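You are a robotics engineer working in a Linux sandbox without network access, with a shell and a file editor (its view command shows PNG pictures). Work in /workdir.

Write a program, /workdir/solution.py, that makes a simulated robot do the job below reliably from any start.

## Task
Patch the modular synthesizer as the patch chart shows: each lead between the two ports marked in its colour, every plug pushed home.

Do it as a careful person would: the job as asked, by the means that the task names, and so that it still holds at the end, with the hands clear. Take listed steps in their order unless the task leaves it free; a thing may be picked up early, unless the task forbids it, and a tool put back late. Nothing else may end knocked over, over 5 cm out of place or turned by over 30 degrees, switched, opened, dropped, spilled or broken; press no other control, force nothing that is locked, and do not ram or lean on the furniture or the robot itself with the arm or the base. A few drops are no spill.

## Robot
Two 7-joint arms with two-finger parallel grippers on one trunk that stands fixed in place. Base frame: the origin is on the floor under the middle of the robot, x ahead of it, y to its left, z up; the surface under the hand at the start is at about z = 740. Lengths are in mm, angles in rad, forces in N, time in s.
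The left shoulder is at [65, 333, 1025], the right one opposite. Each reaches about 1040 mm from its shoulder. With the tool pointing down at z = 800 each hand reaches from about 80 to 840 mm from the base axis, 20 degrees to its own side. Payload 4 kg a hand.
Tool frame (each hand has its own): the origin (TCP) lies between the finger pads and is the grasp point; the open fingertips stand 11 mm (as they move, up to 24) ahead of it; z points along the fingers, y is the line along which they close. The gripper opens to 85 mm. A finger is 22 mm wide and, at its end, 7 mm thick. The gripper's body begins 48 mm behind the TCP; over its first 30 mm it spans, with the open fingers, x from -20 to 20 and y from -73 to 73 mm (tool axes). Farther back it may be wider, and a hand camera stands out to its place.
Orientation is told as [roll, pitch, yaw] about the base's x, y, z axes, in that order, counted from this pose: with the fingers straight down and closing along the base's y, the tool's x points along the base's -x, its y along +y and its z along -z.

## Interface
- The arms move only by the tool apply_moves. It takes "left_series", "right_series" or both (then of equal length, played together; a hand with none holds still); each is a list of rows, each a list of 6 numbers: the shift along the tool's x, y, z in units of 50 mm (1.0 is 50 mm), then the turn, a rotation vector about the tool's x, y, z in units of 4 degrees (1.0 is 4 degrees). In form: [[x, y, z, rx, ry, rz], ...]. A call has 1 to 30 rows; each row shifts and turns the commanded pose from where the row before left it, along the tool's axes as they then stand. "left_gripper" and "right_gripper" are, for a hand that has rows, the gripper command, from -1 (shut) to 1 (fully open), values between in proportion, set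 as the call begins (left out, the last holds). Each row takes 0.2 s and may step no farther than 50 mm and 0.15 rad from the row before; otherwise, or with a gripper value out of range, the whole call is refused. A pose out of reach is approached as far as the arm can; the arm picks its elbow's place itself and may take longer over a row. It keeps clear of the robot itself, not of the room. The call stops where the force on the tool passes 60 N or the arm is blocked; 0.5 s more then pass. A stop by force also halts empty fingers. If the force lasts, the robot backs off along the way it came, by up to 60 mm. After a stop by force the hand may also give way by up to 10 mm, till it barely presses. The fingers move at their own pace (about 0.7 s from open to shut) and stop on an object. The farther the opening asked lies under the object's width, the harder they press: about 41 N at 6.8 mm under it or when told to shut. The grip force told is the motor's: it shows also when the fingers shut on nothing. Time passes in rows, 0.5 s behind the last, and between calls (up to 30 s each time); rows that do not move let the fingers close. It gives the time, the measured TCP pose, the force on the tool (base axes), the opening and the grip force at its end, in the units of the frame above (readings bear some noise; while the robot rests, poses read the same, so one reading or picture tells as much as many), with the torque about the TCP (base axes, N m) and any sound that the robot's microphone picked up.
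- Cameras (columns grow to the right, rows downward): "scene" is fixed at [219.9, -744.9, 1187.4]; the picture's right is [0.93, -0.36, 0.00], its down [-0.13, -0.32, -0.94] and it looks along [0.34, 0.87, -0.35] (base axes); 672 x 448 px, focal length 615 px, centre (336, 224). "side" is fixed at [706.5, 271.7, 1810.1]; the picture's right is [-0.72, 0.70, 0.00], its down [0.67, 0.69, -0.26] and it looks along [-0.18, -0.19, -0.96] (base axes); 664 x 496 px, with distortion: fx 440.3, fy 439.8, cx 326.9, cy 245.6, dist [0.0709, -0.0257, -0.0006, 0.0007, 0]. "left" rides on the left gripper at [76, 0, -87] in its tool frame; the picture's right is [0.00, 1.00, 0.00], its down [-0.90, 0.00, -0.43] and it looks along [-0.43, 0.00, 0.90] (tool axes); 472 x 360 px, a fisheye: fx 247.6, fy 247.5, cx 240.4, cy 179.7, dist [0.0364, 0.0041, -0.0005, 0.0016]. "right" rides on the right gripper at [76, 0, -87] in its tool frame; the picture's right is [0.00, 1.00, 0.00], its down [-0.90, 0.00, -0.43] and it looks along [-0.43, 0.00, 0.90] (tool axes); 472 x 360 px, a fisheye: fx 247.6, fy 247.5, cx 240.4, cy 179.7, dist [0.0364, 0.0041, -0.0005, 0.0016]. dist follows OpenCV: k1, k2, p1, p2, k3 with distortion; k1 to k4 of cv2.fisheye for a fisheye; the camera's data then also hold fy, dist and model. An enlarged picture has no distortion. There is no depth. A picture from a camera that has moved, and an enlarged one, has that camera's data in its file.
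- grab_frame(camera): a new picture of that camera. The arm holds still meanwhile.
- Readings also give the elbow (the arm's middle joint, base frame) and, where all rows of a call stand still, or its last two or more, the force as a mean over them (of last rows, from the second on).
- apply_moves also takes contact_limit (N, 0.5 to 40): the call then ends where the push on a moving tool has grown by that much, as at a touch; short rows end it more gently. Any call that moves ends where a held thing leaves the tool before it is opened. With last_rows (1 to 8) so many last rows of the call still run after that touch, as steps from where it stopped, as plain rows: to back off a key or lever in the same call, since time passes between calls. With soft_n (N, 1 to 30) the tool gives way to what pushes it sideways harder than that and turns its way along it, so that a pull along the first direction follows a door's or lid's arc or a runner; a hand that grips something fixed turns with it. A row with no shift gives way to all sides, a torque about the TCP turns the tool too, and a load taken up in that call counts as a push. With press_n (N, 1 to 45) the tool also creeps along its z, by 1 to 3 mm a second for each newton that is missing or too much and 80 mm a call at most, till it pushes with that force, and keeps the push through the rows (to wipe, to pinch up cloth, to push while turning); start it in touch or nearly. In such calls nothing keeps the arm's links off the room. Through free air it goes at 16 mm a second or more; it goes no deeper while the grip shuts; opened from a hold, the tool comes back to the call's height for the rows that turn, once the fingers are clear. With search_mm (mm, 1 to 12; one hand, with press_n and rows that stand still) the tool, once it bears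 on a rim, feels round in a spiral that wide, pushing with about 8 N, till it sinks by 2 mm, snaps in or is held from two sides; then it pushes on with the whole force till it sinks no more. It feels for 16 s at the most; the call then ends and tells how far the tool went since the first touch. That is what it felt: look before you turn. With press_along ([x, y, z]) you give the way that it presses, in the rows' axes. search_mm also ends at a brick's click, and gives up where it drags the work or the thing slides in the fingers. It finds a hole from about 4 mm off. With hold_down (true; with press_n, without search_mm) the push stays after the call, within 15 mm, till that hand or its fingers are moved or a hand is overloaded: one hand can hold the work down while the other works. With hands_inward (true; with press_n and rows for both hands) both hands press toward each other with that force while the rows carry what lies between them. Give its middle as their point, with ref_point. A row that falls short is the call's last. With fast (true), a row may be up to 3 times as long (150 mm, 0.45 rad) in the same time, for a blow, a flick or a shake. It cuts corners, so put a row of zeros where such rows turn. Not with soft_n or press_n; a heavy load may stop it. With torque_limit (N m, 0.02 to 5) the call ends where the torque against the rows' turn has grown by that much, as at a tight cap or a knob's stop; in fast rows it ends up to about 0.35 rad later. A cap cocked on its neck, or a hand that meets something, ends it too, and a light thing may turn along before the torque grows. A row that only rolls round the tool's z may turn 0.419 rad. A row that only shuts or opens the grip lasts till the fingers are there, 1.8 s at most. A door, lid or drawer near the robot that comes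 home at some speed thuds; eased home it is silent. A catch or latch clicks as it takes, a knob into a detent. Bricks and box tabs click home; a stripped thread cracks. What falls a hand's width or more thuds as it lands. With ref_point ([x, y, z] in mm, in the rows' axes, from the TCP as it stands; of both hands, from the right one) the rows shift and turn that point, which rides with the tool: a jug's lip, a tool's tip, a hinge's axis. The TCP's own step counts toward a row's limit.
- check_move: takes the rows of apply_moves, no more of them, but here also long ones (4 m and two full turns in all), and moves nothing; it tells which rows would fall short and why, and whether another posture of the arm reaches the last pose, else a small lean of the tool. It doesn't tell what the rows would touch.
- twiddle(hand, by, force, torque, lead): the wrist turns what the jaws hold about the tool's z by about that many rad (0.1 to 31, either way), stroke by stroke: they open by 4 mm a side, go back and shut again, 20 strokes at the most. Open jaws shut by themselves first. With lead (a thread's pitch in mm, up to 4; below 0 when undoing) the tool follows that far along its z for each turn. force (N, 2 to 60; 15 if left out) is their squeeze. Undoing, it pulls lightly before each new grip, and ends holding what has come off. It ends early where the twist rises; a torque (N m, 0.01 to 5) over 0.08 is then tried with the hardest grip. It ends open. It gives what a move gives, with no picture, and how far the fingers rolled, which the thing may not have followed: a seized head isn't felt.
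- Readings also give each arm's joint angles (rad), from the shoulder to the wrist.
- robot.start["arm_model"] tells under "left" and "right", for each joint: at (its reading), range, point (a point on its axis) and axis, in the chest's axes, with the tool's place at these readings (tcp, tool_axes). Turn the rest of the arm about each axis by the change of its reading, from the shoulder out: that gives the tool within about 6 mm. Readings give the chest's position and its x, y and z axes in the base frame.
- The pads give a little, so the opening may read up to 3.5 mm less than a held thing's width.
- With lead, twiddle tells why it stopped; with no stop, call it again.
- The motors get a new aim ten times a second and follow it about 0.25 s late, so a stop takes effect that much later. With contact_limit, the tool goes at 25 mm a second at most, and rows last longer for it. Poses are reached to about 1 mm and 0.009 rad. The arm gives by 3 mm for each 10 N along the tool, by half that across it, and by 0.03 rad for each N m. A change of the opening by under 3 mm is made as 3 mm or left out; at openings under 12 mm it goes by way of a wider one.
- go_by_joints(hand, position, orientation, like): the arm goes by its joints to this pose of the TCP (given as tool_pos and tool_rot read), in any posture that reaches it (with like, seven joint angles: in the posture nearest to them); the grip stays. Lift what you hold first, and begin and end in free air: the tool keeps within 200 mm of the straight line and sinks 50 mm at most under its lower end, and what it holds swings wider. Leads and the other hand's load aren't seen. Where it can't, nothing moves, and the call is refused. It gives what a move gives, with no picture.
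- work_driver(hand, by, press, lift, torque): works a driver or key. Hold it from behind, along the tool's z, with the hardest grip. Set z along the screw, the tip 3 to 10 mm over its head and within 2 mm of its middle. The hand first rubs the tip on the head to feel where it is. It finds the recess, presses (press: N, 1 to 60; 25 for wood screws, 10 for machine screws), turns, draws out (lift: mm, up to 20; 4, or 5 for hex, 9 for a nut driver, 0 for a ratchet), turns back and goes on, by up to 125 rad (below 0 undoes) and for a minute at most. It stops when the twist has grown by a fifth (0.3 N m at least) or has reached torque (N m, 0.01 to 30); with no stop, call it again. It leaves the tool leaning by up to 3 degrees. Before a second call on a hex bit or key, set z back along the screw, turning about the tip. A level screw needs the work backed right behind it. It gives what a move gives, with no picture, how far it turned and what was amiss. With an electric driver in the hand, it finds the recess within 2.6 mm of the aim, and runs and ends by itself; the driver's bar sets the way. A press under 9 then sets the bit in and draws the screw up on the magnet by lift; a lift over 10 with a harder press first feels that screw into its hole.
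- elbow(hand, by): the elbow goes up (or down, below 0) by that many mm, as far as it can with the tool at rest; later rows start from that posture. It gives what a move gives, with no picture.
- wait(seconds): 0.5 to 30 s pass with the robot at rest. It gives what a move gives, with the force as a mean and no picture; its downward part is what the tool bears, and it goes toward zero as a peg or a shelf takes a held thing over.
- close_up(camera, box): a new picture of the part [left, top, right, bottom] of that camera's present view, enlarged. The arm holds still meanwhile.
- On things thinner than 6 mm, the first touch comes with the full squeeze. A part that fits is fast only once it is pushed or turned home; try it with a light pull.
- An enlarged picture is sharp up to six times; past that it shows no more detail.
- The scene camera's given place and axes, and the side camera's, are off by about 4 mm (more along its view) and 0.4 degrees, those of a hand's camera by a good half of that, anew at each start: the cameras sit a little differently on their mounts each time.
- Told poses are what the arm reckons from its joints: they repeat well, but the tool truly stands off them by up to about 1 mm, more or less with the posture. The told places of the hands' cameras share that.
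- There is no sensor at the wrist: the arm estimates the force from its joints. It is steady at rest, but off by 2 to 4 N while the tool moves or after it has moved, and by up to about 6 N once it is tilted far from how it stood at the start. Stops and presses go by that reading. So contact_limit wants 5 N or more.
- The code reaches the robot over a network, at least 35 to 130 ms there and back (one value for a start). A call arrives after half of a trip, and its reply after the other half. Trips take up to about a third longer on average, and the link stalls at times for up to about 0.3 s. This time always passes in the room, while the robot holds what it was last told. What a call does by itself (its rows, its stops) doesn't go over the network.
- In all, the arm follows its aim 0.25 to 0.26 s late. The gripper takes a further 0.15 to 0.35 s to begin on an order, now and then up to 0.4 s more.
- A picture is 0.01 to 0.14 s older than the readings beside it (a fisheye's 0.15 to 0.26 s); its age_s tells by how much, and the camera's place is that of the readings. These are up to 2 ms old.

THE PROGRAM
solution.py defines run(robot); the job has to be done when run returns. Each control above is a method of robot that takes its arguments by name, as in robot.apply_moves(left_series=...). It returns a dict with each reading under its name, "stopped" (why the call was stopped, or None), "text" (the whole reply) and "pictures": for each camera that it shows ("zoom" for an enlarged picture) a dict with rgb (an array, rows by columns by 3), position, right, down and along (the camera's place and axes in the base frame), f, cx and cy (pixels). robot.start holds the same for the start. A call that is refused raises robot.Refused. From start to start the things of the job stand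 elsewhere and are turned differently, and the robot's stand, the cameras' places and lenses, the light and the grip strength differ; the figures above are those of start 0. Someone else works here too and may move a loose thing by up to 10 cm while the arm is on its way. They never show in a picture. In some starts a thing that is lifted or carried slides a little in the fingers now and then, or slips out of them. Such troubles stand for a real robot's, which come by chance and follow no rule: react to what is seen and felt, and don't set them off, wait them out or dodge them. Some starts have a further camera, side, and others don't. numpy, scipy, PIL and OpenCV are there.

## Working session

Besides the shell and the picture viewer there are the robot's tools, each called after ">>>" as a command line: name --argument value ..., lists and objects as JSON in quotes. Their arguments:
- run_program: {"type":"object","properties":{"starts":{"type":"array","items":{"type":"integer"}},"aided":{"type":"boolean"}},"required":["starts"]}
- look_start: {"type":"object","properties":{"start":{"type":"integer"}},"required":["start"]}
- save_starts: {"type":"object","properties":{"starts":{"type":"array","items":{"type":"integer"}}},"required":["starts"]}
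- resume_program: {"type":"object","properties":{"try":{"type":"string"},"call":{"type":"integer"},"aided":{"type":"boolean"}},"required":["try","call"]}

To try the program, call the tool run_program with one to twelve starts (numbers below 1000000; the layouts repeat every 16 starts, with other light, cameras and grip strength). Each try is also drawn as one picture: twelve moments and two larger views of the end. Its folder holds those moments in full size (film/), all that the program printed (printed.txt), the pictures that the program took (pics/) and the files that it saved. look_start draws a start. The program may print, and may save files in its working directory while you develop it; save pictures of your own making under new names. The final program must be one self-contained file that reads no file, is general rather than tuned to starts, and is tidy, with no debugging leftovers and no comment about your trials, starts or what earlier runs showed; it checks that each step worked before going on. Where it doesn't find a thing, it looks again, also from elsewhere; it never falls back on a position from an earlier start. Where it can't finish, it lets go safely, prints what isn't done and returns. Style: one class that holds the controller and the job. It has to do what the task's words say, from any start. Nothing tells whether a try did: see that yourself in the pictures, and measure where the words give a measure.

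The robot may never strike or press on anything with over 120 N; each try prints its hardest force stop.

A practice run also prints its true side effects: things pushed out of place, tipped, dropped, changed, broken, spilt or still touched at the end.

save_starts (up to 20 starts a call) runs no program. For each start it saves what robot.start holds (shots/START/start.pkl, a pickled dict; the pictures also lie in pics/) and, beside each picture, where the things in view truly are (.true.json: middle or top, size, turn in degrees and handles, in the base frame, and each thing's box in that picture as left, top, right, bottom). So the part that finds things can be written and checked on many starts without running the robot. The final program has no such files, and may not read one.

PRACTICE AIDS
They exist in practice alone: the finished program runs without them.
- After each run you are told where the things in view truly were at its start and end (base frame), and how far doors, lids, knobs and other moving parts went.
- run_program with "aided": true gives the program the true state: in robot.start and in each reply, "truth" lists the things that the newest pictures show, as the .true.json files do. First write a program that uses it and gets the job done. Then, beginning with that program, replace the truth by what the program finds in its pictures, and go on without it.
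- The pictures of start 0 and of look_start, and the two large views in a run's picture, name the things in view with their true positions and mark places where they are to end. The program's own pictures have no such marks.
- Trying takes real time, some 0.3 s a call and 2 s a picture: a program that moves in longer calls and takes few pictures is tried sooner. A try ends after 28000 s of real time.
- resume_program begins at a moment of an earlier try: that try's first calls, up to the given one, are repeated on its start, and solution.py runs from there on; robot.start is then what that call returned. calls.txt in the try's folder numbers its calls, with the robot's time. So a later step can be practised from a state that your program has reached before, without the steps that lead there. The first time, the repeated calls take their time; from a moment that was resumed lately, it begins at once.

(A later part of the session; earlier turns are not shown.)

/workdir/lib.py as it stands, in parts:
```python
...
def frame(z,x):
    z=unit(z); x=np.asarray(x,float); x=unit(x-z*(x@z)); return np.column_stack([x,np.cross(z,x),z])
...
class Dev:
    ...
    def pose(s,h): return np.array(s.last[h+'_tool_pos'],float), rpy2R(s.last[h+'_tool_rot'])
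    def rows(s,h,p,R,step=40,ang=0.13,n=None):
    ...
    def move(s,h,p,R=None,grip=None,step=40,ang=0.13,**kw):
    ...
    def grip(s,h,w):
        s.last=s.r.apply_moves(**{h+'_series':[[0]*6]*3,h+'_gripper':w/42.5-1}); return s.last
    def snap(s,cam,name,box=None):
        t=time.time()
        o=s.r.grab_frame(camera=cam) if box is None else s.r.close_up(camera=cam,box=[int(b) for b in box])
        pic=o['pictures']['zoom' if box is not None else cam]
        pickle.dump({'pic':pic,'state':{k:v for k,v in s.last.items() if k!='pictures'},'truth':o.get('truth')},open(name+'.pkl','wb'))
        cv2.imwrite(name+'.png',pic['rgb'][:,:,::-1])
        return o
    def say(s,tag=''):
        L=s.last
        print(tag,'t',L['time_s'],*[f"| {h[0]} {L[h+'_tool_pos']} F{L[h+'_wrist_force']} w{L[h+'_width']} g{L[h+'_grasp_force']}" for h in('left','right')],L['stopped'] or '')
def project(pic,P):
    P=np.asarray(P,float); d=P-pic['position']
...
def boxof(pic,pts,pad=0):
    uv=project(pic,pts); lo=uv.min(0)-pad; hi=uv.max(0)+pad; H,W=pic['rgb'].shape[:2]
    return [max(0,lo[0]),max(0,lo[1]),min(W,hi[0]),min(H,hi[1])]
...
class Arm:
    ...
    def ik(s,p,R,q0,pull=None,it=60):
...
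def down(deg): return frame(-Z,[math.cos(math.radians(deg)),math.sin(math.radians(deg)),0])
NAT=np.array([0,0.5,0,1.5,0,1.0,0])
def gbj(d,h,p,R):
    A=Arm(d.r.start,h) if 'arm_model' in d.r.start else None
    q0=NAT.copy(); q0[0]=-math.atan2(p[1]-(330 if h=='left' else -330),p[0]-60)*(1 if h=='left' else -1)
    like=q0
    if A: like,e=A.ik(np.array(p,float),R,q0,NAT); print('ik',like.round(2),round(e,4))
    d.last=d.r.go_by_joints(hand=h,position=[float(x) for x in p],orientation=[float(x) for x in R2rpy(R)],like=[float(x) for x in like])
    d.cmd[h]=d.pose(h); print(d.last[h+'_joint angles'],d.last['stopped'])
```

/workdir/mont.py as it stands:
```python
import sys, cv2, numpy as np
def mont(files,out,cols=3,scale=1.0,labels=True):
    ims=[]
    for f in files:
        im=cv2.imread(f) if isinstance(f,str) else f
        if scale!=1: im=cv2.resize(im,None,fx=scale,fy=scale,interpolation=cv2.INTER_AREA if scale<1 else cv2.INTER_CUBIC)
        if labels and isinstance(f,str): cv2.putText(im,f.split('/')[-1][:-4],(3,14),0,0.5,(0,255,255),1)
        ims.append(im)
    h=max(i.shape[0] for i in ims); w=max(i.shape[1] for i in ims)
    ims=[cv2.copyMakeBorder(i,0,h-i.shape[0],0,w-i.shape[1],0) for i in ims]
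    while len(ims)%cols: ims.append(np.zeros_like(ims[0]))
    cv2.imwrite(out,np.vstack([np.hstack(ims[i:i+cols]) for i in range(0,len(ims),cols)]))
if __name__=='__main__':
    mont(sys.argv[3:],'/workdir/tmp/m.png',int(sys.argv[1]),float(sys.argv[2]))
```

>>> run_program --starts '[0]' --aided true

```text
start 0: the program ran to its end; ended at 34 s after 23 calls; force stops 0; side effects: ms yellow a is still touched; picture: runs/006_start0/film.png
truly, at the start (base frame, mm): red lead middle [454.0, 420.0, 742.0]; red plug middle [481.0, 329.0, 744.0], turned 65.0 degrees; red plug middle [516.0, 348.0, 744.0], turned 172.0 degrees; yellow lead middle [516.0, -204.0, 742.0]; yellow plug middle [447.0, -138.0, 744.0], turned -171.0 degrees; yellow plug middle [480.0, -116.0, 744.0], turned 61.0 degrees; blue lead middle [588.0, 416.0, 742.0]; blue plug middle [570.0, 322.0, 744.0], turned 38.0 degrees; blue plug middle [610.0, 323.0, 744.0], turned 145.0 degrees; green lead middle [624.0, -214.0, 742.0]; green plug middle [604.0, -120.0, 744.0], turned 155.0 degrees; green plug middle [644.0, -120.0, 744.0], turned 27.0 degrees; orange lead middle [664.0, 402.0, 742.0]; orange plug middle [644.0, 309.0, 744.0], turned 43.0 degrees; orange plug middle [684.0, 309.0, 744.0], turned 136.0 degrees; purple lead middle [750.0, -247.0, 742.0]
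truly, at the end (base frame, mm): red lead middle [454.0, 420.0, 742.0]; red plug middle [481.0, 329.0, 744.0], turned 65.0 degrees; red plug middle [516.0, 348.0, 744.0], turned 172.0 degrees; yellow lead middle [455.0, -68.0, 963.0]; yellow plug middle [419.0, 1.0, 1077.0], turned 46.0 degrees; yellow plug middle [470.0, -64.0, 801.0], turned 141.0 degrees; blue lead middle [588.0, 416.0, 742.0]; blue plug middle [570.0, 322.0, 744.0], turned 38.0 degrees; blue plug middle [610.0, 323.0, 744.0], turned 145.0 degrees; green lead middle [624.0, -214.0, 742.0]; green plug middle [604.0, -120.0, 744.0], turned 155.0 degrees; green plug middle [644.0, -120.0, 744.0], turned 27.0 degrees; orange lead middle [664.0, 402.0, 742.0]; orange plug middle [644.0, 309.0, 744.0], turned 43.0 degrees; orange plug middle [684.0, 309.0, 744.0], turned 136.0 degrees; purple lead middle [750.0, -247.0, 742.0]
ik [ 0.59  0.43  0.19  1.77 -0.1   0.95 -1.36] 0.0001
[0.597, 0.433, 0.201, 1.766, -0.108, 0.955, -1.344] None
 t 11.7 | l [448.5, 307.2, 1068.4] F[0.4, -0.9, 0.9] w85.1 g0.1 | r [446.6, -138.5, 914.2] F[1.5, 1.0, 0.3] w85.1 g0.0 
above t 13.2 | l [448.5, 307.2, 1068.4] F[0.1, -1.5, 2.1] w85.1 g0.0 | r [447.5, -138.2, 834.4] F[-1.0, 1.6, 0.6] w24.8 g0.0 
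near t 14.3 | l [448.5, 307.2, 1068.3] F[0.1, -1.2, 1.4] w85.1 g0.0 | r [448.1, -138.7, 772.5] F[-1.1, 1.5, 0.5] w24.8 g0.0 
MOVE right [ 447. -138.  758.] -> [ 447.9 -138.2  764.3] err 5.9 0.005 stopped in row 7 (right hand): the force on the tool changed by as much as was asked; the commanded pose now lies on the row's line, as far along as the tool got
touch t 16.2 | l [448.5, 307.2, 1068.4] F[-0.2, -1.2, 1.4] w85.1 g0.2 | r [447.9, -138.2, 764.3] F[-0.4, 0.3, 0.5] w24.8 g0.0 stopped in row 7 (right hand): the force on the tool changed by as much as was asked; the commanded pose now lies on the row's line, as far along as the tool got
about the tool's z of: [2.618, -5.585]
chest position: [-0.0, 0.1, 1024.9]
chest axes: [[1.0, 0.0, 0.0], [0.0, 1.0, 0.0], [0.0, 0.0, 1.0]]
stopped in row 7 (right hand): the force on the tool changed by as much as was asked; the commanded pose now lies on the row's line, as far along as the tool got
touch offset [ 0.9 -0.2 -0.2]
up t 17.0 | l [448.5, 307.2, 1068.4] F[-0.2, -1.2, 1.4] w85.1 g0.0 | r [447.7, -138.3, 766.7] F[-0.1, 0.9, -0.2] w24.8 g0.0 
shut t 18.5 | l [448.5, 307.2, 1068.4] F[-0.2, -1.3, 1.3] w85.1 g0.1 | r [447.7, -138.4, 766.8] F[-0.1, 0.8, -0.3] w8.9 g40.5 
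lift t 19.6 | l [448.5, 307.2, 1068.4] F[0.0, -1.2, 1.0] w85.1 g0.1 | r [446.9, -138.2, 824.3] F[-1.5, 0.9, -1.7] w8.9 g40.8 
lift t 21.2 | l [448.5, 307.2, 1068.3] F[0.2, -1.3, 0.5] w85.1 g0.1 | r [447.2, -138.0, 964.3] F[-0.3, 1.7, -2.4] w8.9 g40.8 
lift t 23.0 | l [448.4, 307.4, 1068.4] F[0.4, -1.4, 0.5] w85.1 g0.1 | r [419.1, 1.0, 1099.9] F[-1.0, 1.0, -1.7] w8.9 g40.5 
[('yellow lead', [437.0, -60.0, 963.0], None), ('yellow plug', [419.0, 2.0, 1077.0], 90), ('yellow plug', [419.0, -40.0, 804.0], 16)]
[('yellow lead', [449.0, -65.0, 963.0], None), ('yellow plug', [419.0, 1.0, 1077.0], 90), ('yellow plug', [454.0, -57.0, 801.0], 7)]
[('yellow lead', [455.0, -68.0, 963.0], None), ('yellow plug', [419.0, 2.0, 1077.0], 90), ('yellow plug', [470.0, -64.0, 801.0], 4)]
[('yellow lead', [455.0, -68.0, 963.0], None), ('yellow plug', [419.0, 1.0, 1077.0], 90), ('yellow plug', [470.0, -64.0, 801.0], 4)]
```

```bash
cd /workdir; cd $(ls -d runs/*/ | tail -1); python3 ../../mont.py 3 1 p1.png p3.png p4.png p5.png p6.png q0.png 
```

```text
(no output)
```

View /workdir/tmp/m.png

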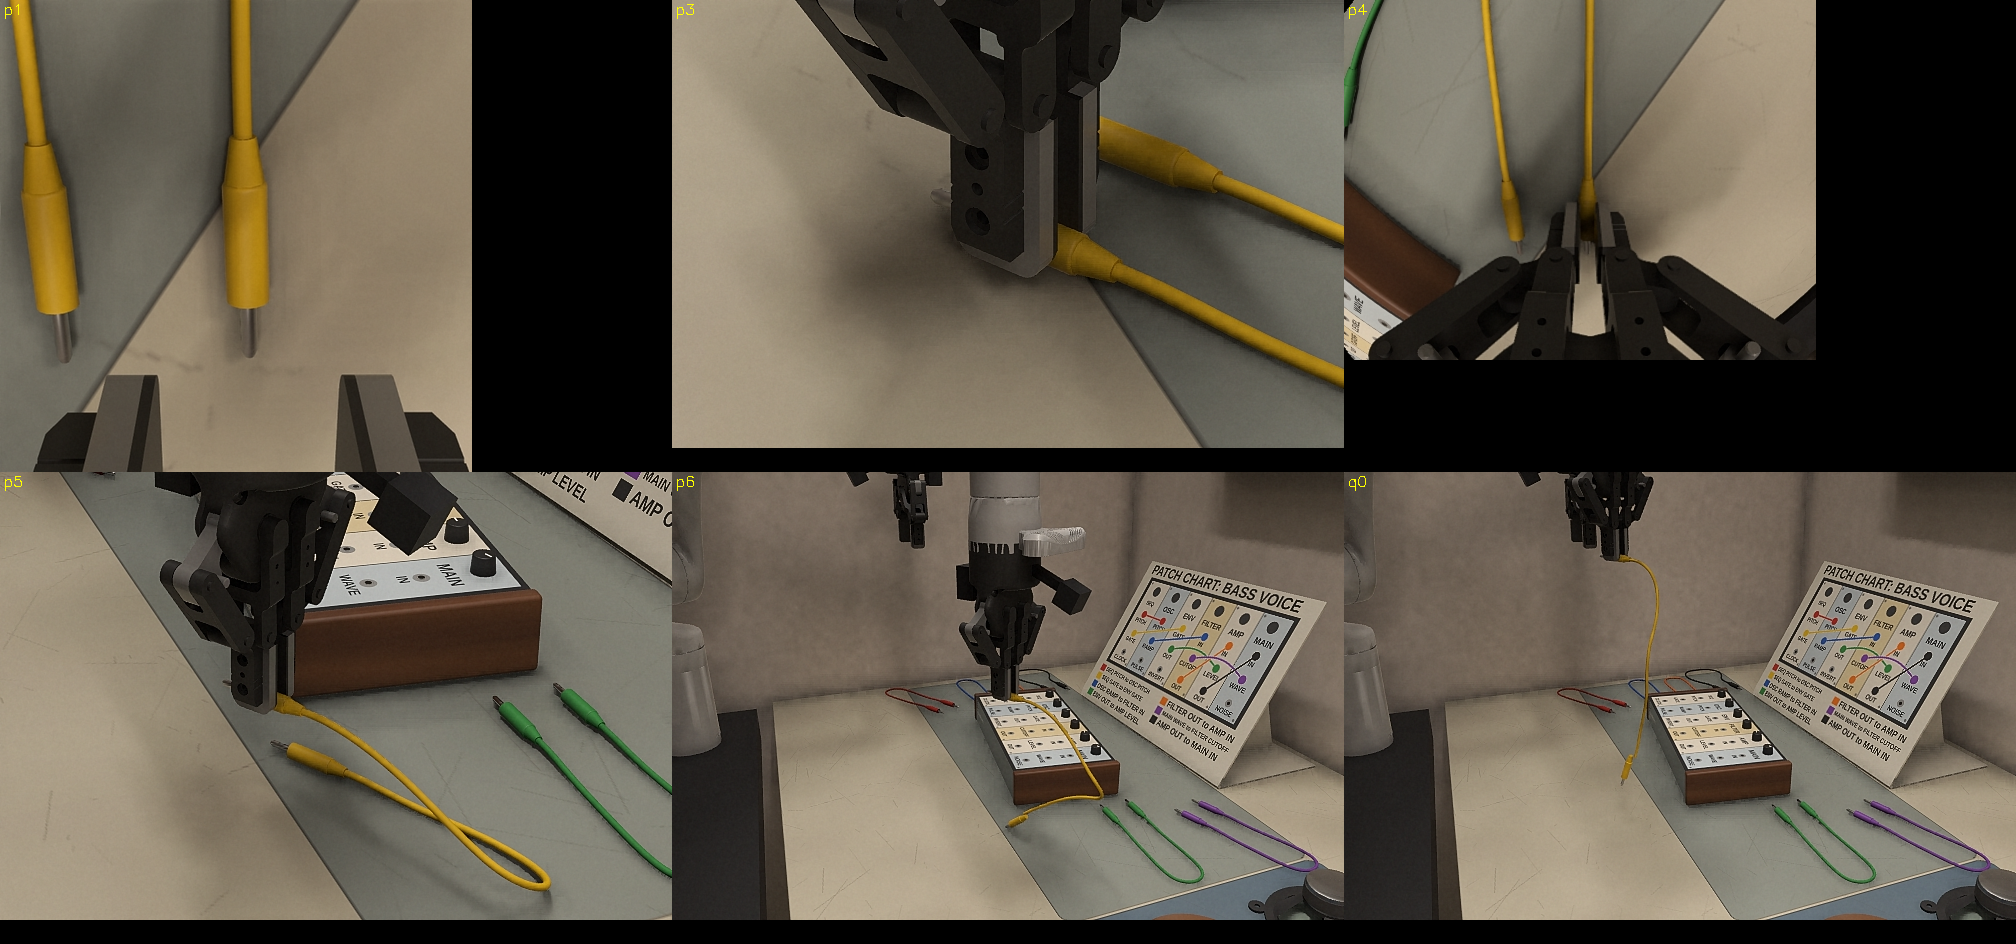

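```bash
cd /workdir; python3 - <<'EOF'
s=open('lib.py').read()
s=s.replace("A=Arm(d.r.start,h) if 'arm_model' in d.r.start else None","A=Arm(d.r.start if 'arm_model' in d.r.start else pickle.load(open('/workdir/shots/0/start.pkl','rb')),h)")
s+='''
def ins(az,el):
    a,e=math.radians(az),math.radians(el); f=np.array([math.cos(a),math.sin(a),0])
    return frame(f*math.cos(e)-Z*math.sin(e),Z)
def jack0(c,r):
    a=-0.153; e1=np.array([math.cos(a),math.sin(a),0]); e2=np.array([-math.sin(a),math.cos(a),0])
    return np.array([576.2,100,788])+e1*(1-r)*33+e2*(2.5-c)*48
def truth(o,name): return [(t['centre'],t.get('tilt')) for t in o['truth'] if name==t['name']]
'''
open('lib.py','w').write(s)
EOF
cat > exp.py <<'EOF'
def run(robot):
    d=Dev(robot); t0=time.time()
    print(list(robot.start.keys())[-6:])
    gbj(d,'left',[330,330,1000],ins(-30,40)); d.say(); d.grip('left',30); print(time.time()-t0)
    d.move('right',[400,0,1150],down(-90+180)); print(d.last['right_joint angles'])
    d.last=robot.wait(seconds=5); print(time.time()-t0)
    o=d.snap('scene','a0'); sc=o['pictures']['scene']; print(truth(o,'yellow plug'))
    c=np.array(min(truth(o,'yellow plug'),key=lambda t:t[0][2])[0])
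    R=ins(-30,40); G=np.array([2,0,14.])
    tcp=c+[0,0,5]-R@G
    d.move('left',tcp-R[:,2]*60,R); d.say()
    o=d.snap('left','a1'); d.snap('left','a2',boxof(o['pictures']['left'],[c+[0,0,40],c-[0,0,40]],20))
    d.move('left',tcp,R); d.grip('left',0); d.say('took')
    o=d.snap('left','a3'); d.snap('left','a4',boxof(o['pictures']['left'],[c+[0,0,40],c-[0,0,40]],20))
    d.snap('scene','a5',boxof(sc,[c+[0,0,50],c-[0,0,40]],10)); print(time.time()-t0)
EOF
cat lib.py exp.py > solution.py
```

```text
(no output)
```

>>> resume_program --try "runs/006_start0" --call 23 --aided true

```text
start 0: the program crashed; ended at 34 s after 1 calls; force stops 0; side effects: ms yellow a is still touched; picture: runs/007_start0/film.png
truly, at the start (base frame, mm): red lead middle [454.0, 420.0, 742.0]; red plug middle [481.0, 329.0, 744.0], turned 65.0 degrees; red plug middle [516.0, 348.0, 744.0], turned 172.0 degrees; yellow lead middle [516.0, -204.0, 742.0]; yellow plug middle [447.0, -138.0, 744.0], turned -171.0 degrees; yellow plug middle [480.0, -116.0, 744.0], turned 61.0 degrees; blue lead middle [588.0, 416.0, 742.0]; blue plug middle [570.0, 322.0, 744.0], turned 38.0 degrees; blue plug middle [610.0, 323.0, 744.0], turned 145.0 degrees; green lead middle [624.0, -214.0, 742.0]; green plug middle [604.0, -120.0, 744.0], turned 155.0 degrees; green plug middle [644.0, -120.0, 744.0], turned 27.0 degrees; orange lead middle [664.0, 402.0, 742.0]; orange plug middle [644.0, 309.0, 744.0], turned 43.0 degrees; orange plug middle [684.0, 309.0, 744.0], turned 136.0 degrees; purple lead middle [750.0, -247.0, 742.0]
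truly, at the end (base frame, mm): red lead middle [454.0, 420.0, 742.0]; red plug middle [481.0, 329.0, 744.0], turned 65.0 degrees; red plug middle [516.0, 348.0, 744.0], turned 172.0 degrees; yellow lead middle [455.0, -68.0, 963.0]; yellow plug middle [419.0, 1.0, 1077.0], turned 46.0 degrees; yellow plug middle [470.0, -64.0, 801.0], turned 141.0 degrees; blue lead middle [588.0, 416.0, 742.0]; blue plug middle [570.0, 322.0, 744.0], turned 38.0 degrees; blue plug middle [610.0, 323.0, 744.0], turned 145.0 degrees; green lead middle [624.0, -214.0, 742.0]; green plug middle [604.0, -120.0, 744.0], turned 155.0 degrees; green plug middle [644.0, -120.0, 744.0], turned 27.0 degrees; orange lead middle [664.0, 402.0, 742.0]; orange plug middle [644.0, 309.0, 744.0], turned 43.0 degrees; orange plug middle [684.0, 309.0, 744.0], turned 136.0 degrees; purple lead middle [750.0, -247.0, 742.0]
['right_elbow', 'chest position', 'chest axes', 'truth', 'pictures', 'arm_model']
ik [ 0.76 -0.83  0.93  2.5   0.24  0.36  0.55] 0.2796
Traceback (most recent call last):
  File "solution.py", line 129, in run
    gbj(d,'left',[330,330,1000],ins(-30,40)); d.say(); d.grip('left',30); print(time.time()-t0)
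    ~~~^^^^^^^^^^^^^^^^^^^^^^^^^^^^^^^^^^^^^
  File "solution.py", line 116, in gbj
    d.last=d.r.go_by_joints(hand=h,position=[float(x) for x in p],orientation=[float(x) for x in R2rpy(R)],like=[float(x) for x in like])
           ~~~~~~~~~~~~~~~~^^^^^^^^^^^^^^^^^^^^^^^^^^^^^^^^^^^^^^^^^^^^^^^^^^^^^^^^^^^^^^^^^^^^^^^^^^^^^^^^^^^^^^^^^^^^^^^^^^^^^^^^^^^^^^
Refused: it found no way there; nothing moved
```

```bash
cd /workdir; cd $(ls -d runs/*/ | tail -1); python3 ../../mont.py 3 1 a?.png; tail -3 calls.txt
```

```text
21 29.4 s wait
22 29.5 s grab_frame
23 33.6 s wait[ WARN:0@0.009] global loadsave.cpp:275 findDecoder imread_('a?.png'): can't open/read file: check file path/integrity
Traceback (most recent call last):
  File "/workdir/runs/007_start0/../../mont.py", line 14, in <module>
    mont(sys.argv[3:],'/workdir/tmp/m.png',int(sys.argv[1]),float(sys.argv[2]))
    ~~~~^^^^^^^^^^^^^^^^^^^^^^^^^^^^^^^^^^^^^^^^^^^^^^^^^^^^^^^^^^^^^^^^^^^^^^^
  File "/workdir/runs/007_start0/../../mont.py", line 9, in mont
    h=max(i.shape[0] for i in ims); w=max(i.shape[1] for i in ims)
  File "/workdir/runs/007_start0/../../mont.py", line 9, in <genexpr>
    h=max(i.shape[0] for i in ims); w=max(i.shape[1] for i in ims)
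          ^^^^^^^
AttributeError: 'NoneType' object has no attribute 'shape'
```

View /workdir/tmp/m.png

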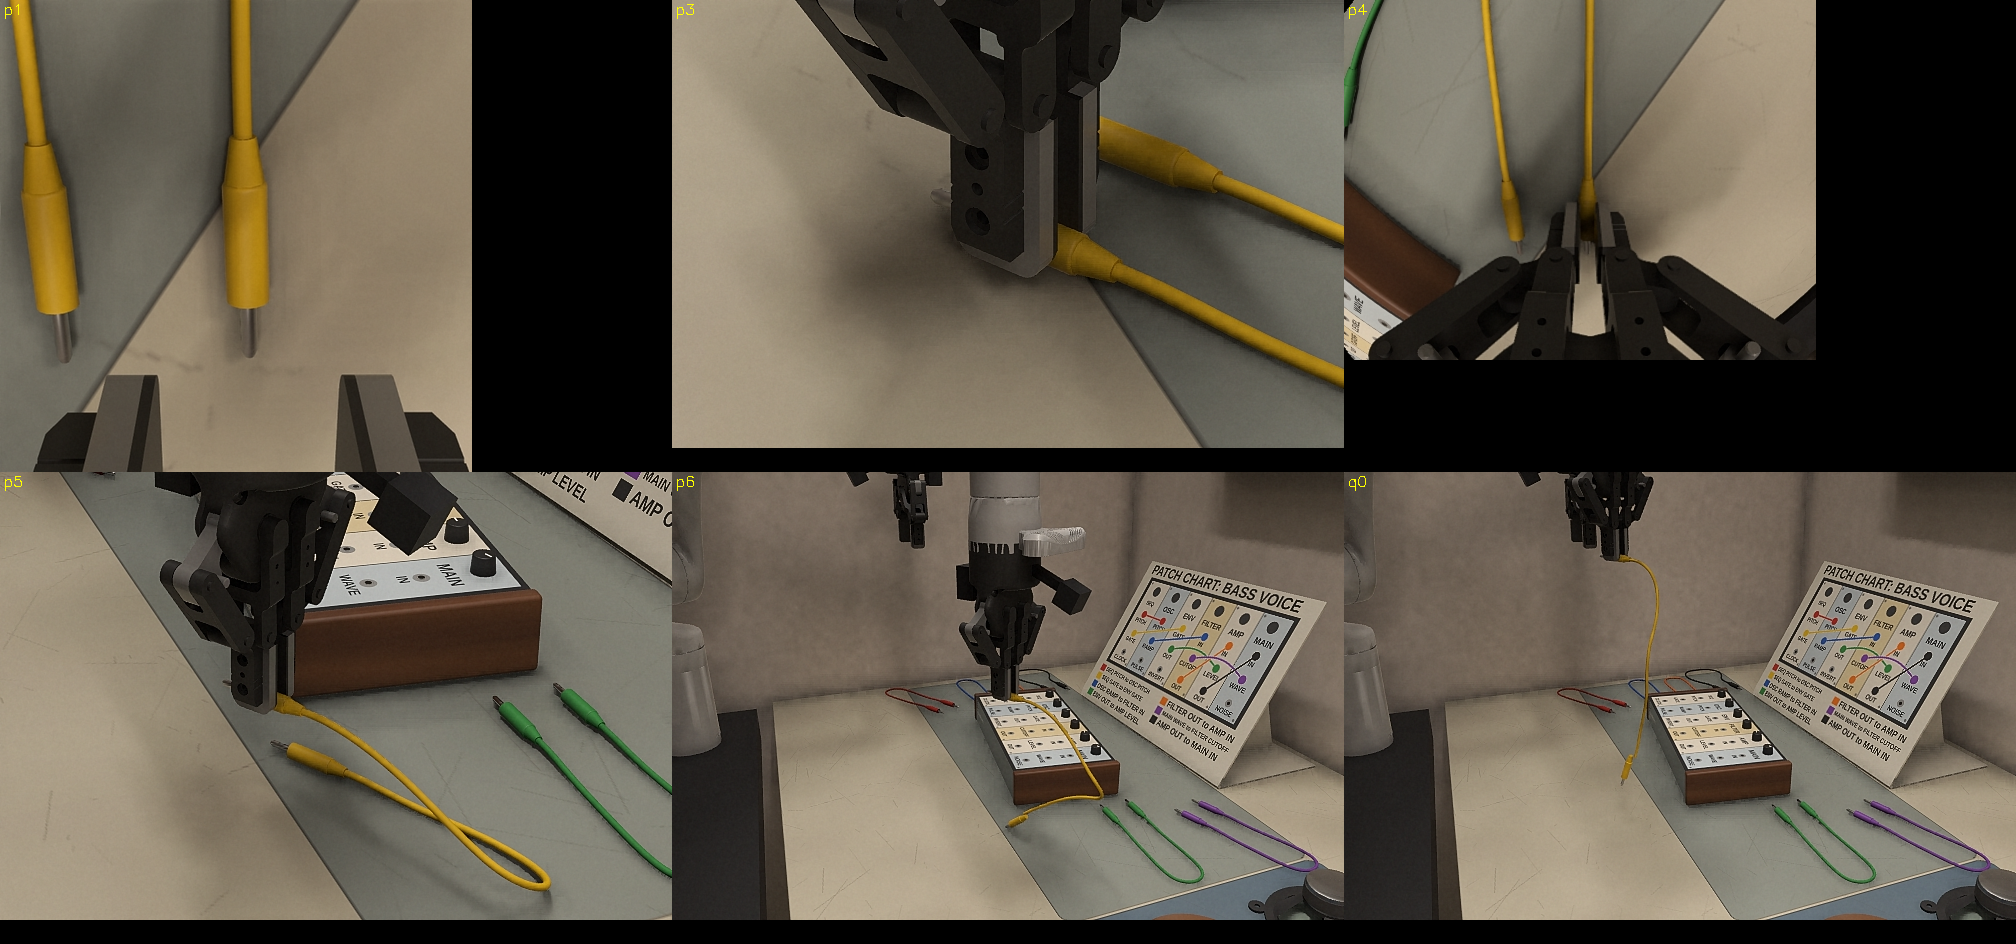

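```bash
cd /workdir; python3 - <<'EOF'
s=open('lib.py').read()
s=s.replace("def gbj(d,h,p,R):","def gbj(d,h,p,R,j6=1.0):").replace("q0=NAT.copy();","q0=NAT.copy(); q0[5]=j6; nat=q0.copy();").replace("A.ik(np.array(p,float),R,q0,NAT)","A.ik(np.array(p,float),R,q0,nat)")
s=s.replace("L['stopped'] or '')","L['stopped'] or '')\n    def js(s,h): print(h,s.last[h+'_joint angles'],s.last[h+'_elbow'])")
open('lib.py','w').write(s)
EOF
cat > exp.py <<'EOF'
def run(robot):
    d=Dev(robot); t0=time.time()
    gbj(d,'left',[420,200,950],ins(-70,45),-0.8); d.say(); d.grip('left',30); print(time.time()-t0)
    d.move('right',[420,-50,1180],down(90)); d.js('right')
    d.last=robot.wait(seconds=5); print(time.time()-t0)
    o=d.snap('scene','a0'); sc=o['pictures']['scene']; print(truth(o,'yellow plug'))
    c=np.array(min(truth(o,'yellow plug'),key=lambda t:t[0][2])[0])
    R=ins(-70,45); G=np.array([2,0,14.])
    tcp=c+[0,0,5]-R@G
    d.move('left',tcp-R[:,2]*60,R); d.say(); d.js('left')
    o=d.snap('left','a1'); d.snap('left','a2',boxof(o['pictures']['left'],[c+[0,0,40],c-[0,0,40]],20))
    d.move('left',tcp,R); d.grip('left',0); d.say('took')
    o=d.snap('left','a3'); d.snap('left','a4',boxof(o['pictures']['left'],[c+[0,0,40],c-[0,0,40]],20))
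    d.snap('scene','a5',boxof(sc,[c+[0,0,50],c-[0,0,40]],10)); print(time.time()-t0)
EOF
cat lib.py exp.py > solution.py
```

```text
(no output)
```

>>> resume_program --try "runs/006_start0" --call 23 --aided true

```text
start 0: the program ran to its end; ended at 61 s after 13 calls; force stops 0; side effects: ms yellow a is still touched; ms yellow b is still touched; picture: runs/008_start0/film.png
truly, at the start (base frame, mm): red lead middle [454.0, 420.0, 742.0]; red plug middle [481.0, 329.0, 744.0], turned 65.0 degrees; red plug middle [516.0, 348.0, 744.0], turned 172.0 degrees; yellow lead middle [516.0, -204.0, 742.0]; yellow plug middle [447.0, -138.0, 744.0], turned -171.0 degrees; yellow plug middle [480.0, -116.0, 744.0], turned 61.0 degrees; blue lead middle [588.0, 416.0, 742.0]; blue plug middle [570.0, 322.0, 744.0], turned 38.0 degrees; blue plug middle [610.0, 323.0, 744.0], turned 145.0 degrees; green lead middle [624.0, -214.0, 742.0]; green plug middle [604.0, -120.0, 744.0], turned 155.0 degrees; green plug middle [644.0, -120.0, 744.0], turned 27.0 degrees; orange lead middle [664.0, 402.0, 742.0]; orange plug middle [644.0, 309.0, 744.0], turned 43.0 degrees; orange plug middle [684.0, 309.0, 744.0], turned 136.0 degrees; purple lead middle [750.0, -247.0, 742.0]
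truly, at the end (base frame, mm): red lead middle [454.0, 420.0, 742.0]; red plug middle [481.0, 329.0, 744.0], turned 65.0 degrees; red plug middle [516.0, 348.0, 744.0], turned 172.0 degrees; yellow lead middle [429.0, 26.0, 1043.0]; yellow plug middle [420.0, -52.0, 1157.0], turned -170.0 degrees; yellow plug middle [419.0, 34.0, 880.0], turned -74.0 degrees; blue lead middle [588.0, 416.0, 742.0]; blue plug middle [570.0, 322.0, 744.0], turned 38.0 degrees; blue plug middle [610.0, 323.0, 744.0], turned 145.0 degrees; green lead middle [624.0, -214.0, 742.0]; green plug middle [604.0, -120.0, 744.0], turned 155.0 degrees; green plug middle [644.0, -120.0, 744.0], turned 27.0 degrees; orange lead middle [664.0, 402.0, 742.0]; orange plug middle [644.0, 309.0, 744.0], turned 43.0 degrees; orange plug middle [684.0, 309.0, 744.0], turned 136.0 degrees; purple lead middle [750.0, -247.0, 742.0]
ik [-0.02  0.29  0.3   2.27  1.99 -0.99 -0.75] 0.0001
[-0.014, 0.286, 0.305, 2.269, 1.984, -0.988, -0.744] None
 t 44.3 | l [420.1, 200.0, 949.8] F[2.2, -3.2, -0.3] w85.1 g0.0 | r [419.0, 0.8, 1099.3] F[0.1, 0.9, -0.9] w8.9 g41.2 
14.855230808258057
right [0.483, 0.382, -0.309, 0.974, 0.113, 1.801, 0.82] [199.9, -263.0, 1416.0]
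30.522221088409424
[([420.0, -52.0, 1157.0], 90), ([416.0, 33.0, 880.0], 3)]
 t 57.5 | l [397.6, 83.8, 935.8] F[2.5, 0.2, -0.3] w29.6 g0.0 | r [419.9, -50.4, 1179.5] F[-1.1, 2.6, -1.0] w8.9 g41.1 
left [0.25, 0.271, 0.12, 2.365, 1.641, -0.705, -0.75] [171.0, 307.1, 1430.0]
took t 60.5 | l [411.4, 43.9, 893.0] F[0.0, -1.1, 0.6] w8.9 g41.5 | r [420.0, -50.3, 1179.5] F[-1.1, 2.8, -1.1] w8.9 g40.6 
38.58566117286682
```

```bash
cd /workdir; cd $(ls -d runs/*/ | tail -1); python3 ../../mont.py 3 1 a?.png; cat calls.txt | tail -14
```

```text
23 33.6 s wait
24 44.3 s go_by_joints
25 46.1 s apply_moves
26 50.6 s apply_moves
27 56.2 s wait
28 56.2 s grab_frame
29 57.5 s apply_moves
30 57.5 s grab_frame
31 57.6 s close_up
32 58.7 s apply_moves
33 60.5 s apply_moves
34 60.5 s grab_frame
35 60.6 s close_up
36 60.7 s close_up
```

View /workdir/tmp/m.png

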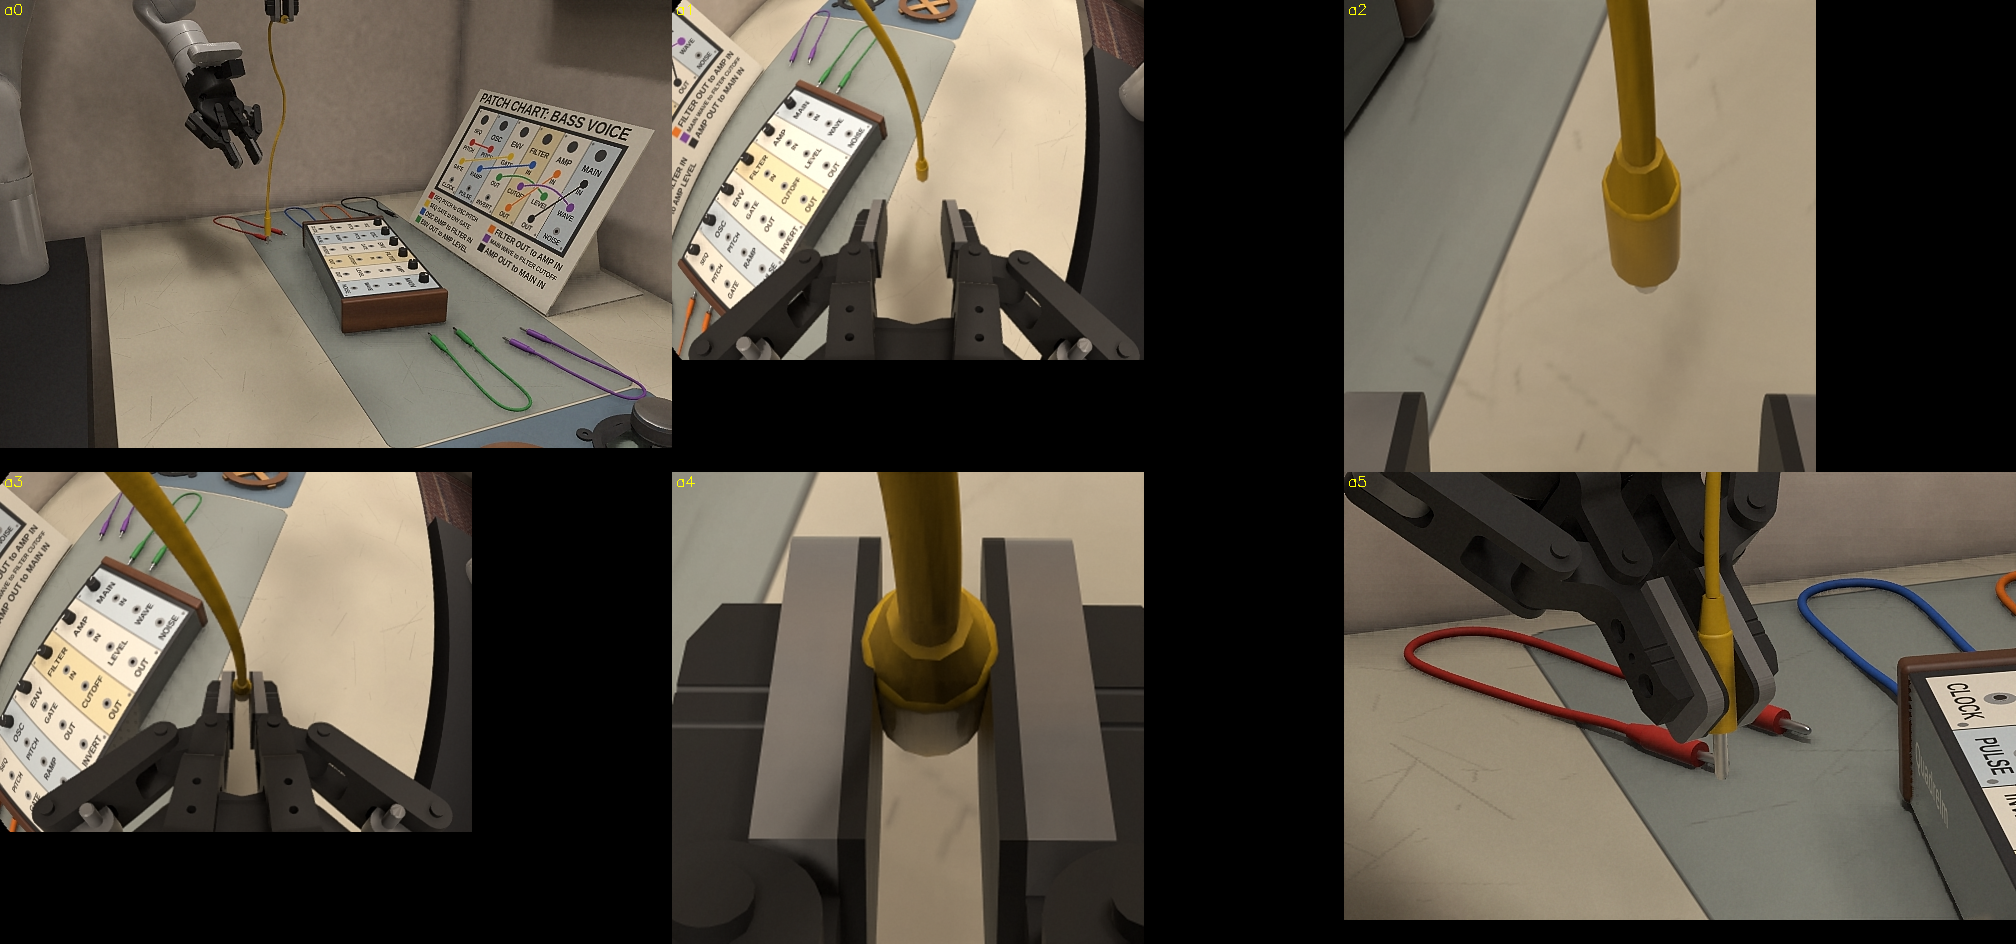

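```bash
cd /workdir; cat >> lib.py <<'EOF'
def both(d,pl,Rl,pr,Rr,step=40,ang=0.13,**kw):
    n=max(len(d.rows('left',pl,Rl,step,ang)),len(d.rows('right',pr,Rr,step,ang)))
    a,b=d.rows('left',pl,Rl,n=n),d.rows('right',pr,Rr,n=n)
    for i in range(0,n,30): d.last=d.r.apply_moves(left_series=a[i:i+30],right_series=b[i:i+30],**kw)
    for h,p,R in(('left',pl,Rl),('right',pr,Rr)):
        d.cmd[h]=(np.array(p,float),R); q,Q=d.pose(h)
        err=np.linalg.norm(q-p); ea=np.linalg.norm(Rot.from_matrix(Q.T@R).as_rotvec())
        if d.last['stopped'] or err>3 or ea>0.03:
            print('MOVE',h,np.round(p),'->',q,'err',round(err,1),round(ea,3),d.last['stopped']); d.cmd[h]=(q,Q)
EOF
cat > exp.py <<'EOF'
def run(robot):
    d=Dev(robot); t0=time.time(); sc=pickle.load(open('/workdir/shots/0/start.pkl','rb'))['pictures']['scene']
    both(d,[420,70,1040],ins(-70,45),[420,-130,1080],ins(80,60)); d.js('left'); d.js('right')
    both(d,[420,70,1050],ins(-70,45),[420,-70,900],ins(80,25)); d.js('left'); d.js('right')
    d.snap('scene','a0')
    d.grip('right',40)
    d.move('right',[400,-140,940],ins(70,45)); d.js('right')
    for k in range(3):
        o=d.snap('scene',f'a1'); print(truth(o,'yellow plug'))
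        d.last=robot.wait(seconds=1.5)
    o=d.snap('scene',f'a1'); print(truth(o,'yellow plug'))
    c=np.array(min(truth(o,'yellow plug'),key=lambda t:t[0][2])[0])
    R=ins(70,45); G=np.array([3,0,16.])
    tcp=c+[0,0,7]-R@G
    d.move('right',tcp-R[:,2]*60,R); d.say(); d.js('right')
    o=d.snap('right','a2'); d.snap('left','a3')
    d.move('right',tcp,R); d.grip('right',0); d.say('took')
    d.snap('scene','a4')
    o=d.snap('scene','a5',boxof(sc,[c+[0,0,50],c-[0,0,40]],10)); print(time.time()-t0); print(truth(o,'yellow plug'))
    for h in('left','right'): print(h,d.last[h+'_tool_pos'],d.last[h+'_tool_rot'])
EOF
cat lib.py exp.py > solution.py
```

```text
(no output)
```

>>> resume_program --try "runs/008_start0" --call 36 --aided true

```text
start 0: the program ran to its end; ended at 79 s after 19 calls; force stops 0; side effects: ms yellow a is still touched; ms yellow b is still touched; picture: runs/009_start0/film.png
truly, at the start (base frame, mm): red lead middle [454.0, 420.0, 742.0]; red plug middle [481.0, 329.0, 744.0], turned 65.0 degrees; red plug middle [516.0, 348.0, 744.0], turned 172.0 degrees; yellow lead middle [516.0, -204.0, 742.0]; yellow plug middle [447.0, -138.0, 744.0], turned -171.0 degrees; yellow plug middle [480.0, -116.0, 744.0], turned 61.0 degrees; blue lead middle [588.0, 416.0, 742.0]; blue plug middle [570.0, 322.0, 744.0], turned 38.0 degrees; blue plug middle [610.0, 323.0, 744.0], turned 145.0 degrees; green lead middle [624.0, -214.0, 742.0]; green plug middle [604.0, -120.0, 744.0], turned 155.0 degrees; green plug middle [644.0, -120.0, 744.0], turned 27.0 degrees; orange lead middle [664.0, 402.0, 742.0]; orange plug middle [644.0, 309.0, 744.0], turned 43.0 degrees; orange plug middle [684.0, 309.0, 744.0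], turned 136.0 degrees; purple lead middle [750.0, -247.0, 742.0]
truly, at the end (base frame, mm): red lead middle [454.0, 420.0, 742.0]; red plug middle [481.0, 329.0, 744.0], turned 65.0 degrees; red plug middle [516.0, 348.0, 744.0], turned 172.0 degrees; yellow lead middle [428.0, 15.0, 1001.0]; yellow plug middle [416.0, 16.0, 846.0], turned 46.0 degrees; yellow plug middle [429.0, 59.0, 1039.0], turned -74.0 degrees; blue lead middle [588.0, 416.0, 742.0]; blue plug middle [570.0, 322.0, 744.0], turned 38.0 degrees; blue plug middle [610.0, 323.0, 744.0], turned 145.0 degrees; green lead middle [624.0, -214.0, 742.0]; green plug middle [604.0, -120.0, 744.0], turned 155.0 degrees; green plug middle [644.0, -120.0, 744.0], turned 27.0 degrees; orange lead middle [664.0, 402.0, 742.0]; orange plug middle [644.0, 309.0, 744.0], turned 43.0 degrees; orange plug middle [684.0, 309.0, 744.0], turned 136.0 degrees; purple lead middle [750.0, -247.0, 742.0]
left [0.288, 0.082, 0.11, 2.112, 2.105, -0.796, -1.391] [96.0, 324.8, 1444.1]
right [-0.056, 0.094, -0.215, 1.787, -0.52, 1.131, 1.438] [98.1, -338.1, 1444.0]
left [0.291, 0.065, 0.11, 2.094, 2.135, -0.808, -1.435] [88.0, 327.2, 1445.2]
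right [-0.827, 1.264, -1.253, 2.283, -1.269, 0.002, 2.806] [323.0, -630.0, 1158.0]
right [-0.834, 0.452, -0.993, 2.337, -1.047, 0.396, 2.138] [174.1, -468.2, 1405.9]
[([415.0, 19.0, 847.0], 8), ([429.0, 59.0, 1039.0], 2)]
[([416.0, 16.0, 846.0], 7), ([429.0, 59.0, 1039.0], 2)]
[([416.0, 16.0, 846.0], 7), ([429.0, 59.0, 1039.0], 2)]
[([416.0, 16.0, 846.0], 7), ([429.0, 59.0, 1039.0], 2)]
 t 75.9 | l [420.1, 70.0, 1050.3] F[1.3, -1.8, -1.3] w8.9 g41.4 | r [397.8, -36.8, 904.4] F[0.7, 2.5, -1.9] w40.3 g0.0 
right [-0.541, 0.873, -1.332, 2.346, -1.073, -0.318, 1.998] [328.0, -503.1, 1299.9]
took t 78.8 | l [420.1, 69.8, 1050.3] F[2.3, -2.6, -1.3] w8.9 g40.4 | r [411.4, 3.3, 862.0] F[-0.9, 2.3, -0.3] w8.9 g40.3 
41.232627391815186
[([416.0, 16.0, 846.0], 7), ([429.0, 59.0, 1039.0], 2)]
left [420.1, 69.8, 1050.3] [-0.007, 0.784, 1.915]
right [411.4, 3.3, 862.0] [0.007, 0.789, -1.908]
```

```bash
cd /workdir; cd $(ls -d runs/*/ | tail -1); python3 ../../mont.py 3 1 a?.png; tail -1 calls.txt
```

```text
55 78.9 s close_up
```

View /workdir/tmp/m.png

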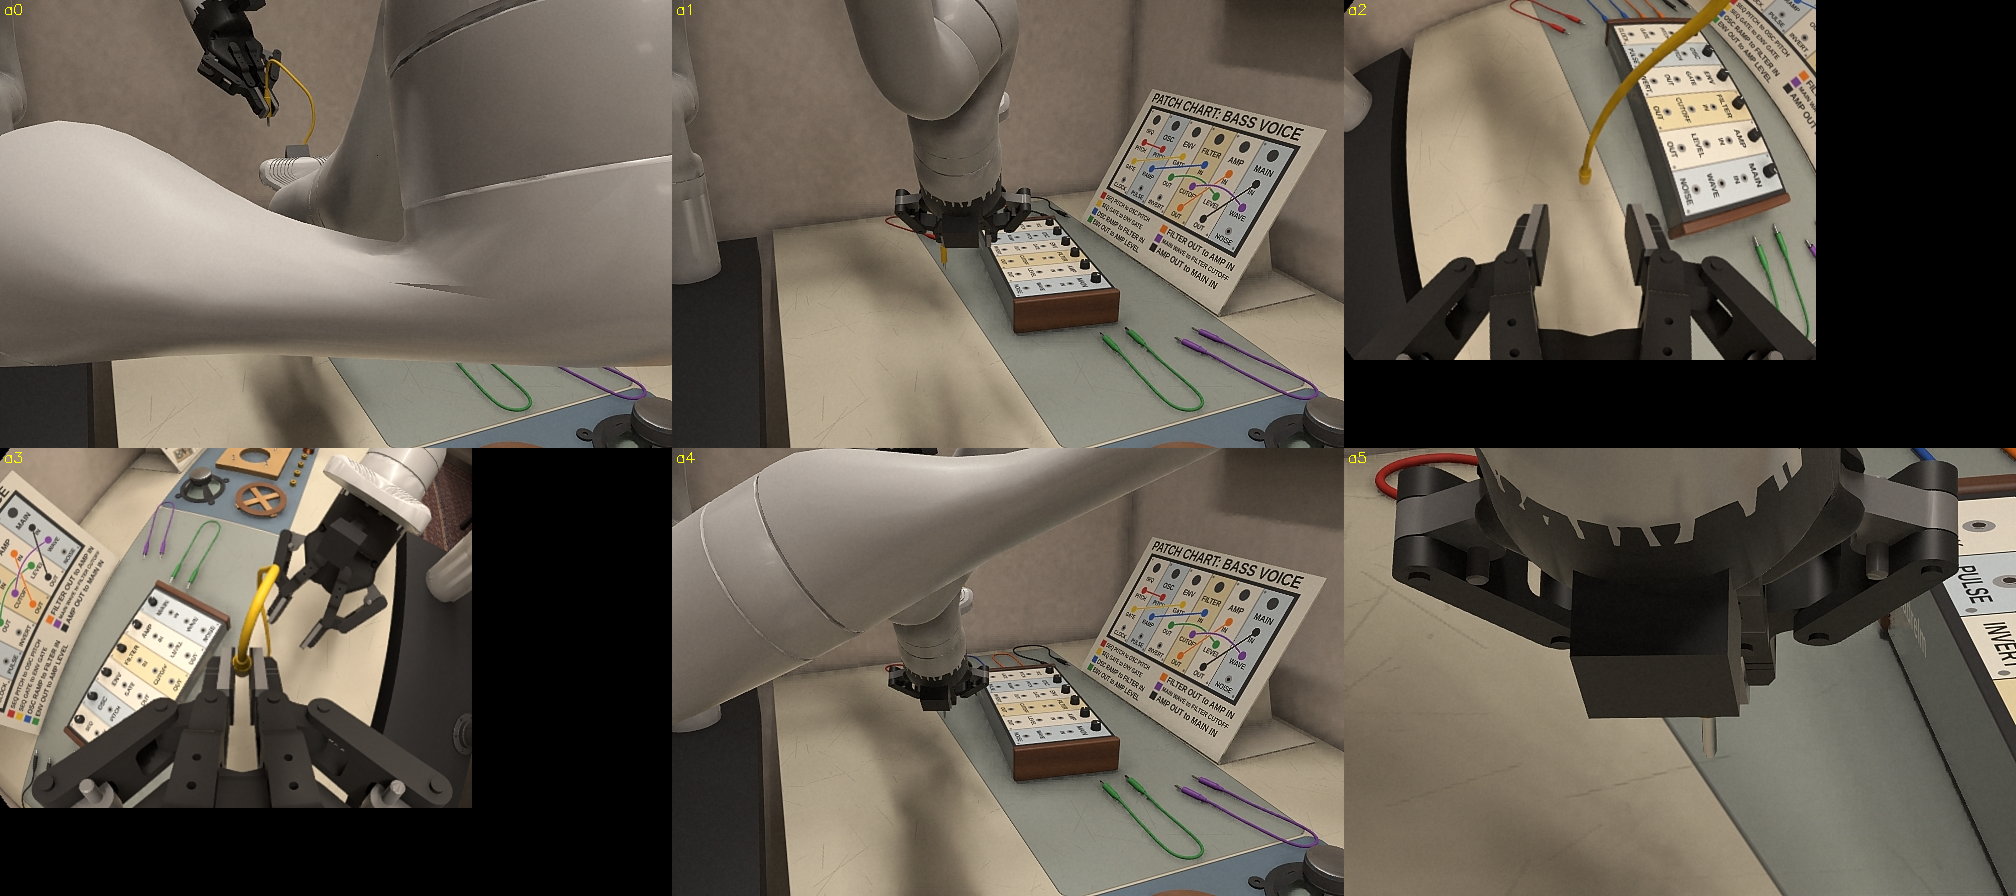

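```bash
cd /workdir; cat > exp.py <<'EOF'
def run(robot):
    d=Dev(robot); t0=time.time(); sc=pickle.load(open('/workdir/shots/0/start.pkl','rb'))['pictures']['scene']
    tip={}
    for h,c in(('left',[429,59,1039.]),('right',[416,16,846.])):
        p,R=d.pose(h); t=R.T@(np.array(c)-[0,0,24.5]-p); t[1]=0; tip[h]=t; print(h,t)
    both(d,[440,110,1000],ins(-60,45),[440,-70,930],ins(60,45)); d.js('left'); d.js('right')
    Rl=ins(-25,45); J=jack0(0,1)
    pl=J-Rl@tip['left']
    both(d,pl+[0,0,70],Rl,pl+[-20,-180,90],ins(30,45)); d.js('left'); d.js('right')
    d.snap('scene','a0'); d.snap('left','a1'); d.snap('right','a2')
    d.move('left',pl+[0,0,4],Rl); d.say(); print(pl)
    o=d.snap('scene','a3',boxof(sc,[J+[0,0,50],J-[0,0,20]],10)); print(truth(o,'yellow plug'))
    o=d.snap('right','a4'); d.snap('right','a5',boxof(o['pictures']['right'],[J+[0,0,50],J-[0,0,20]],10))
    for z in range(2,-20,-2):
        d.move('left',pl+[0,0,z],Rl); L=d.last; print(z,np.round(L['left_tool_pos']-pl,1),L['left_wrist_force'],L['left_moment'],[l for l in L['text'].split('\n') if 'sound' in l or 'click' in l])
        if abs(L['left_wrist_force'][2])>25: break
    o=d.snap('scene','a6',boxof(sc,[J+[0,0,50],J-[0,0,20]],10)); print(truth(o,'yellow plug'))
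EOF
cat lib.py exp.py > solution.py
```

```text
(no output)
```

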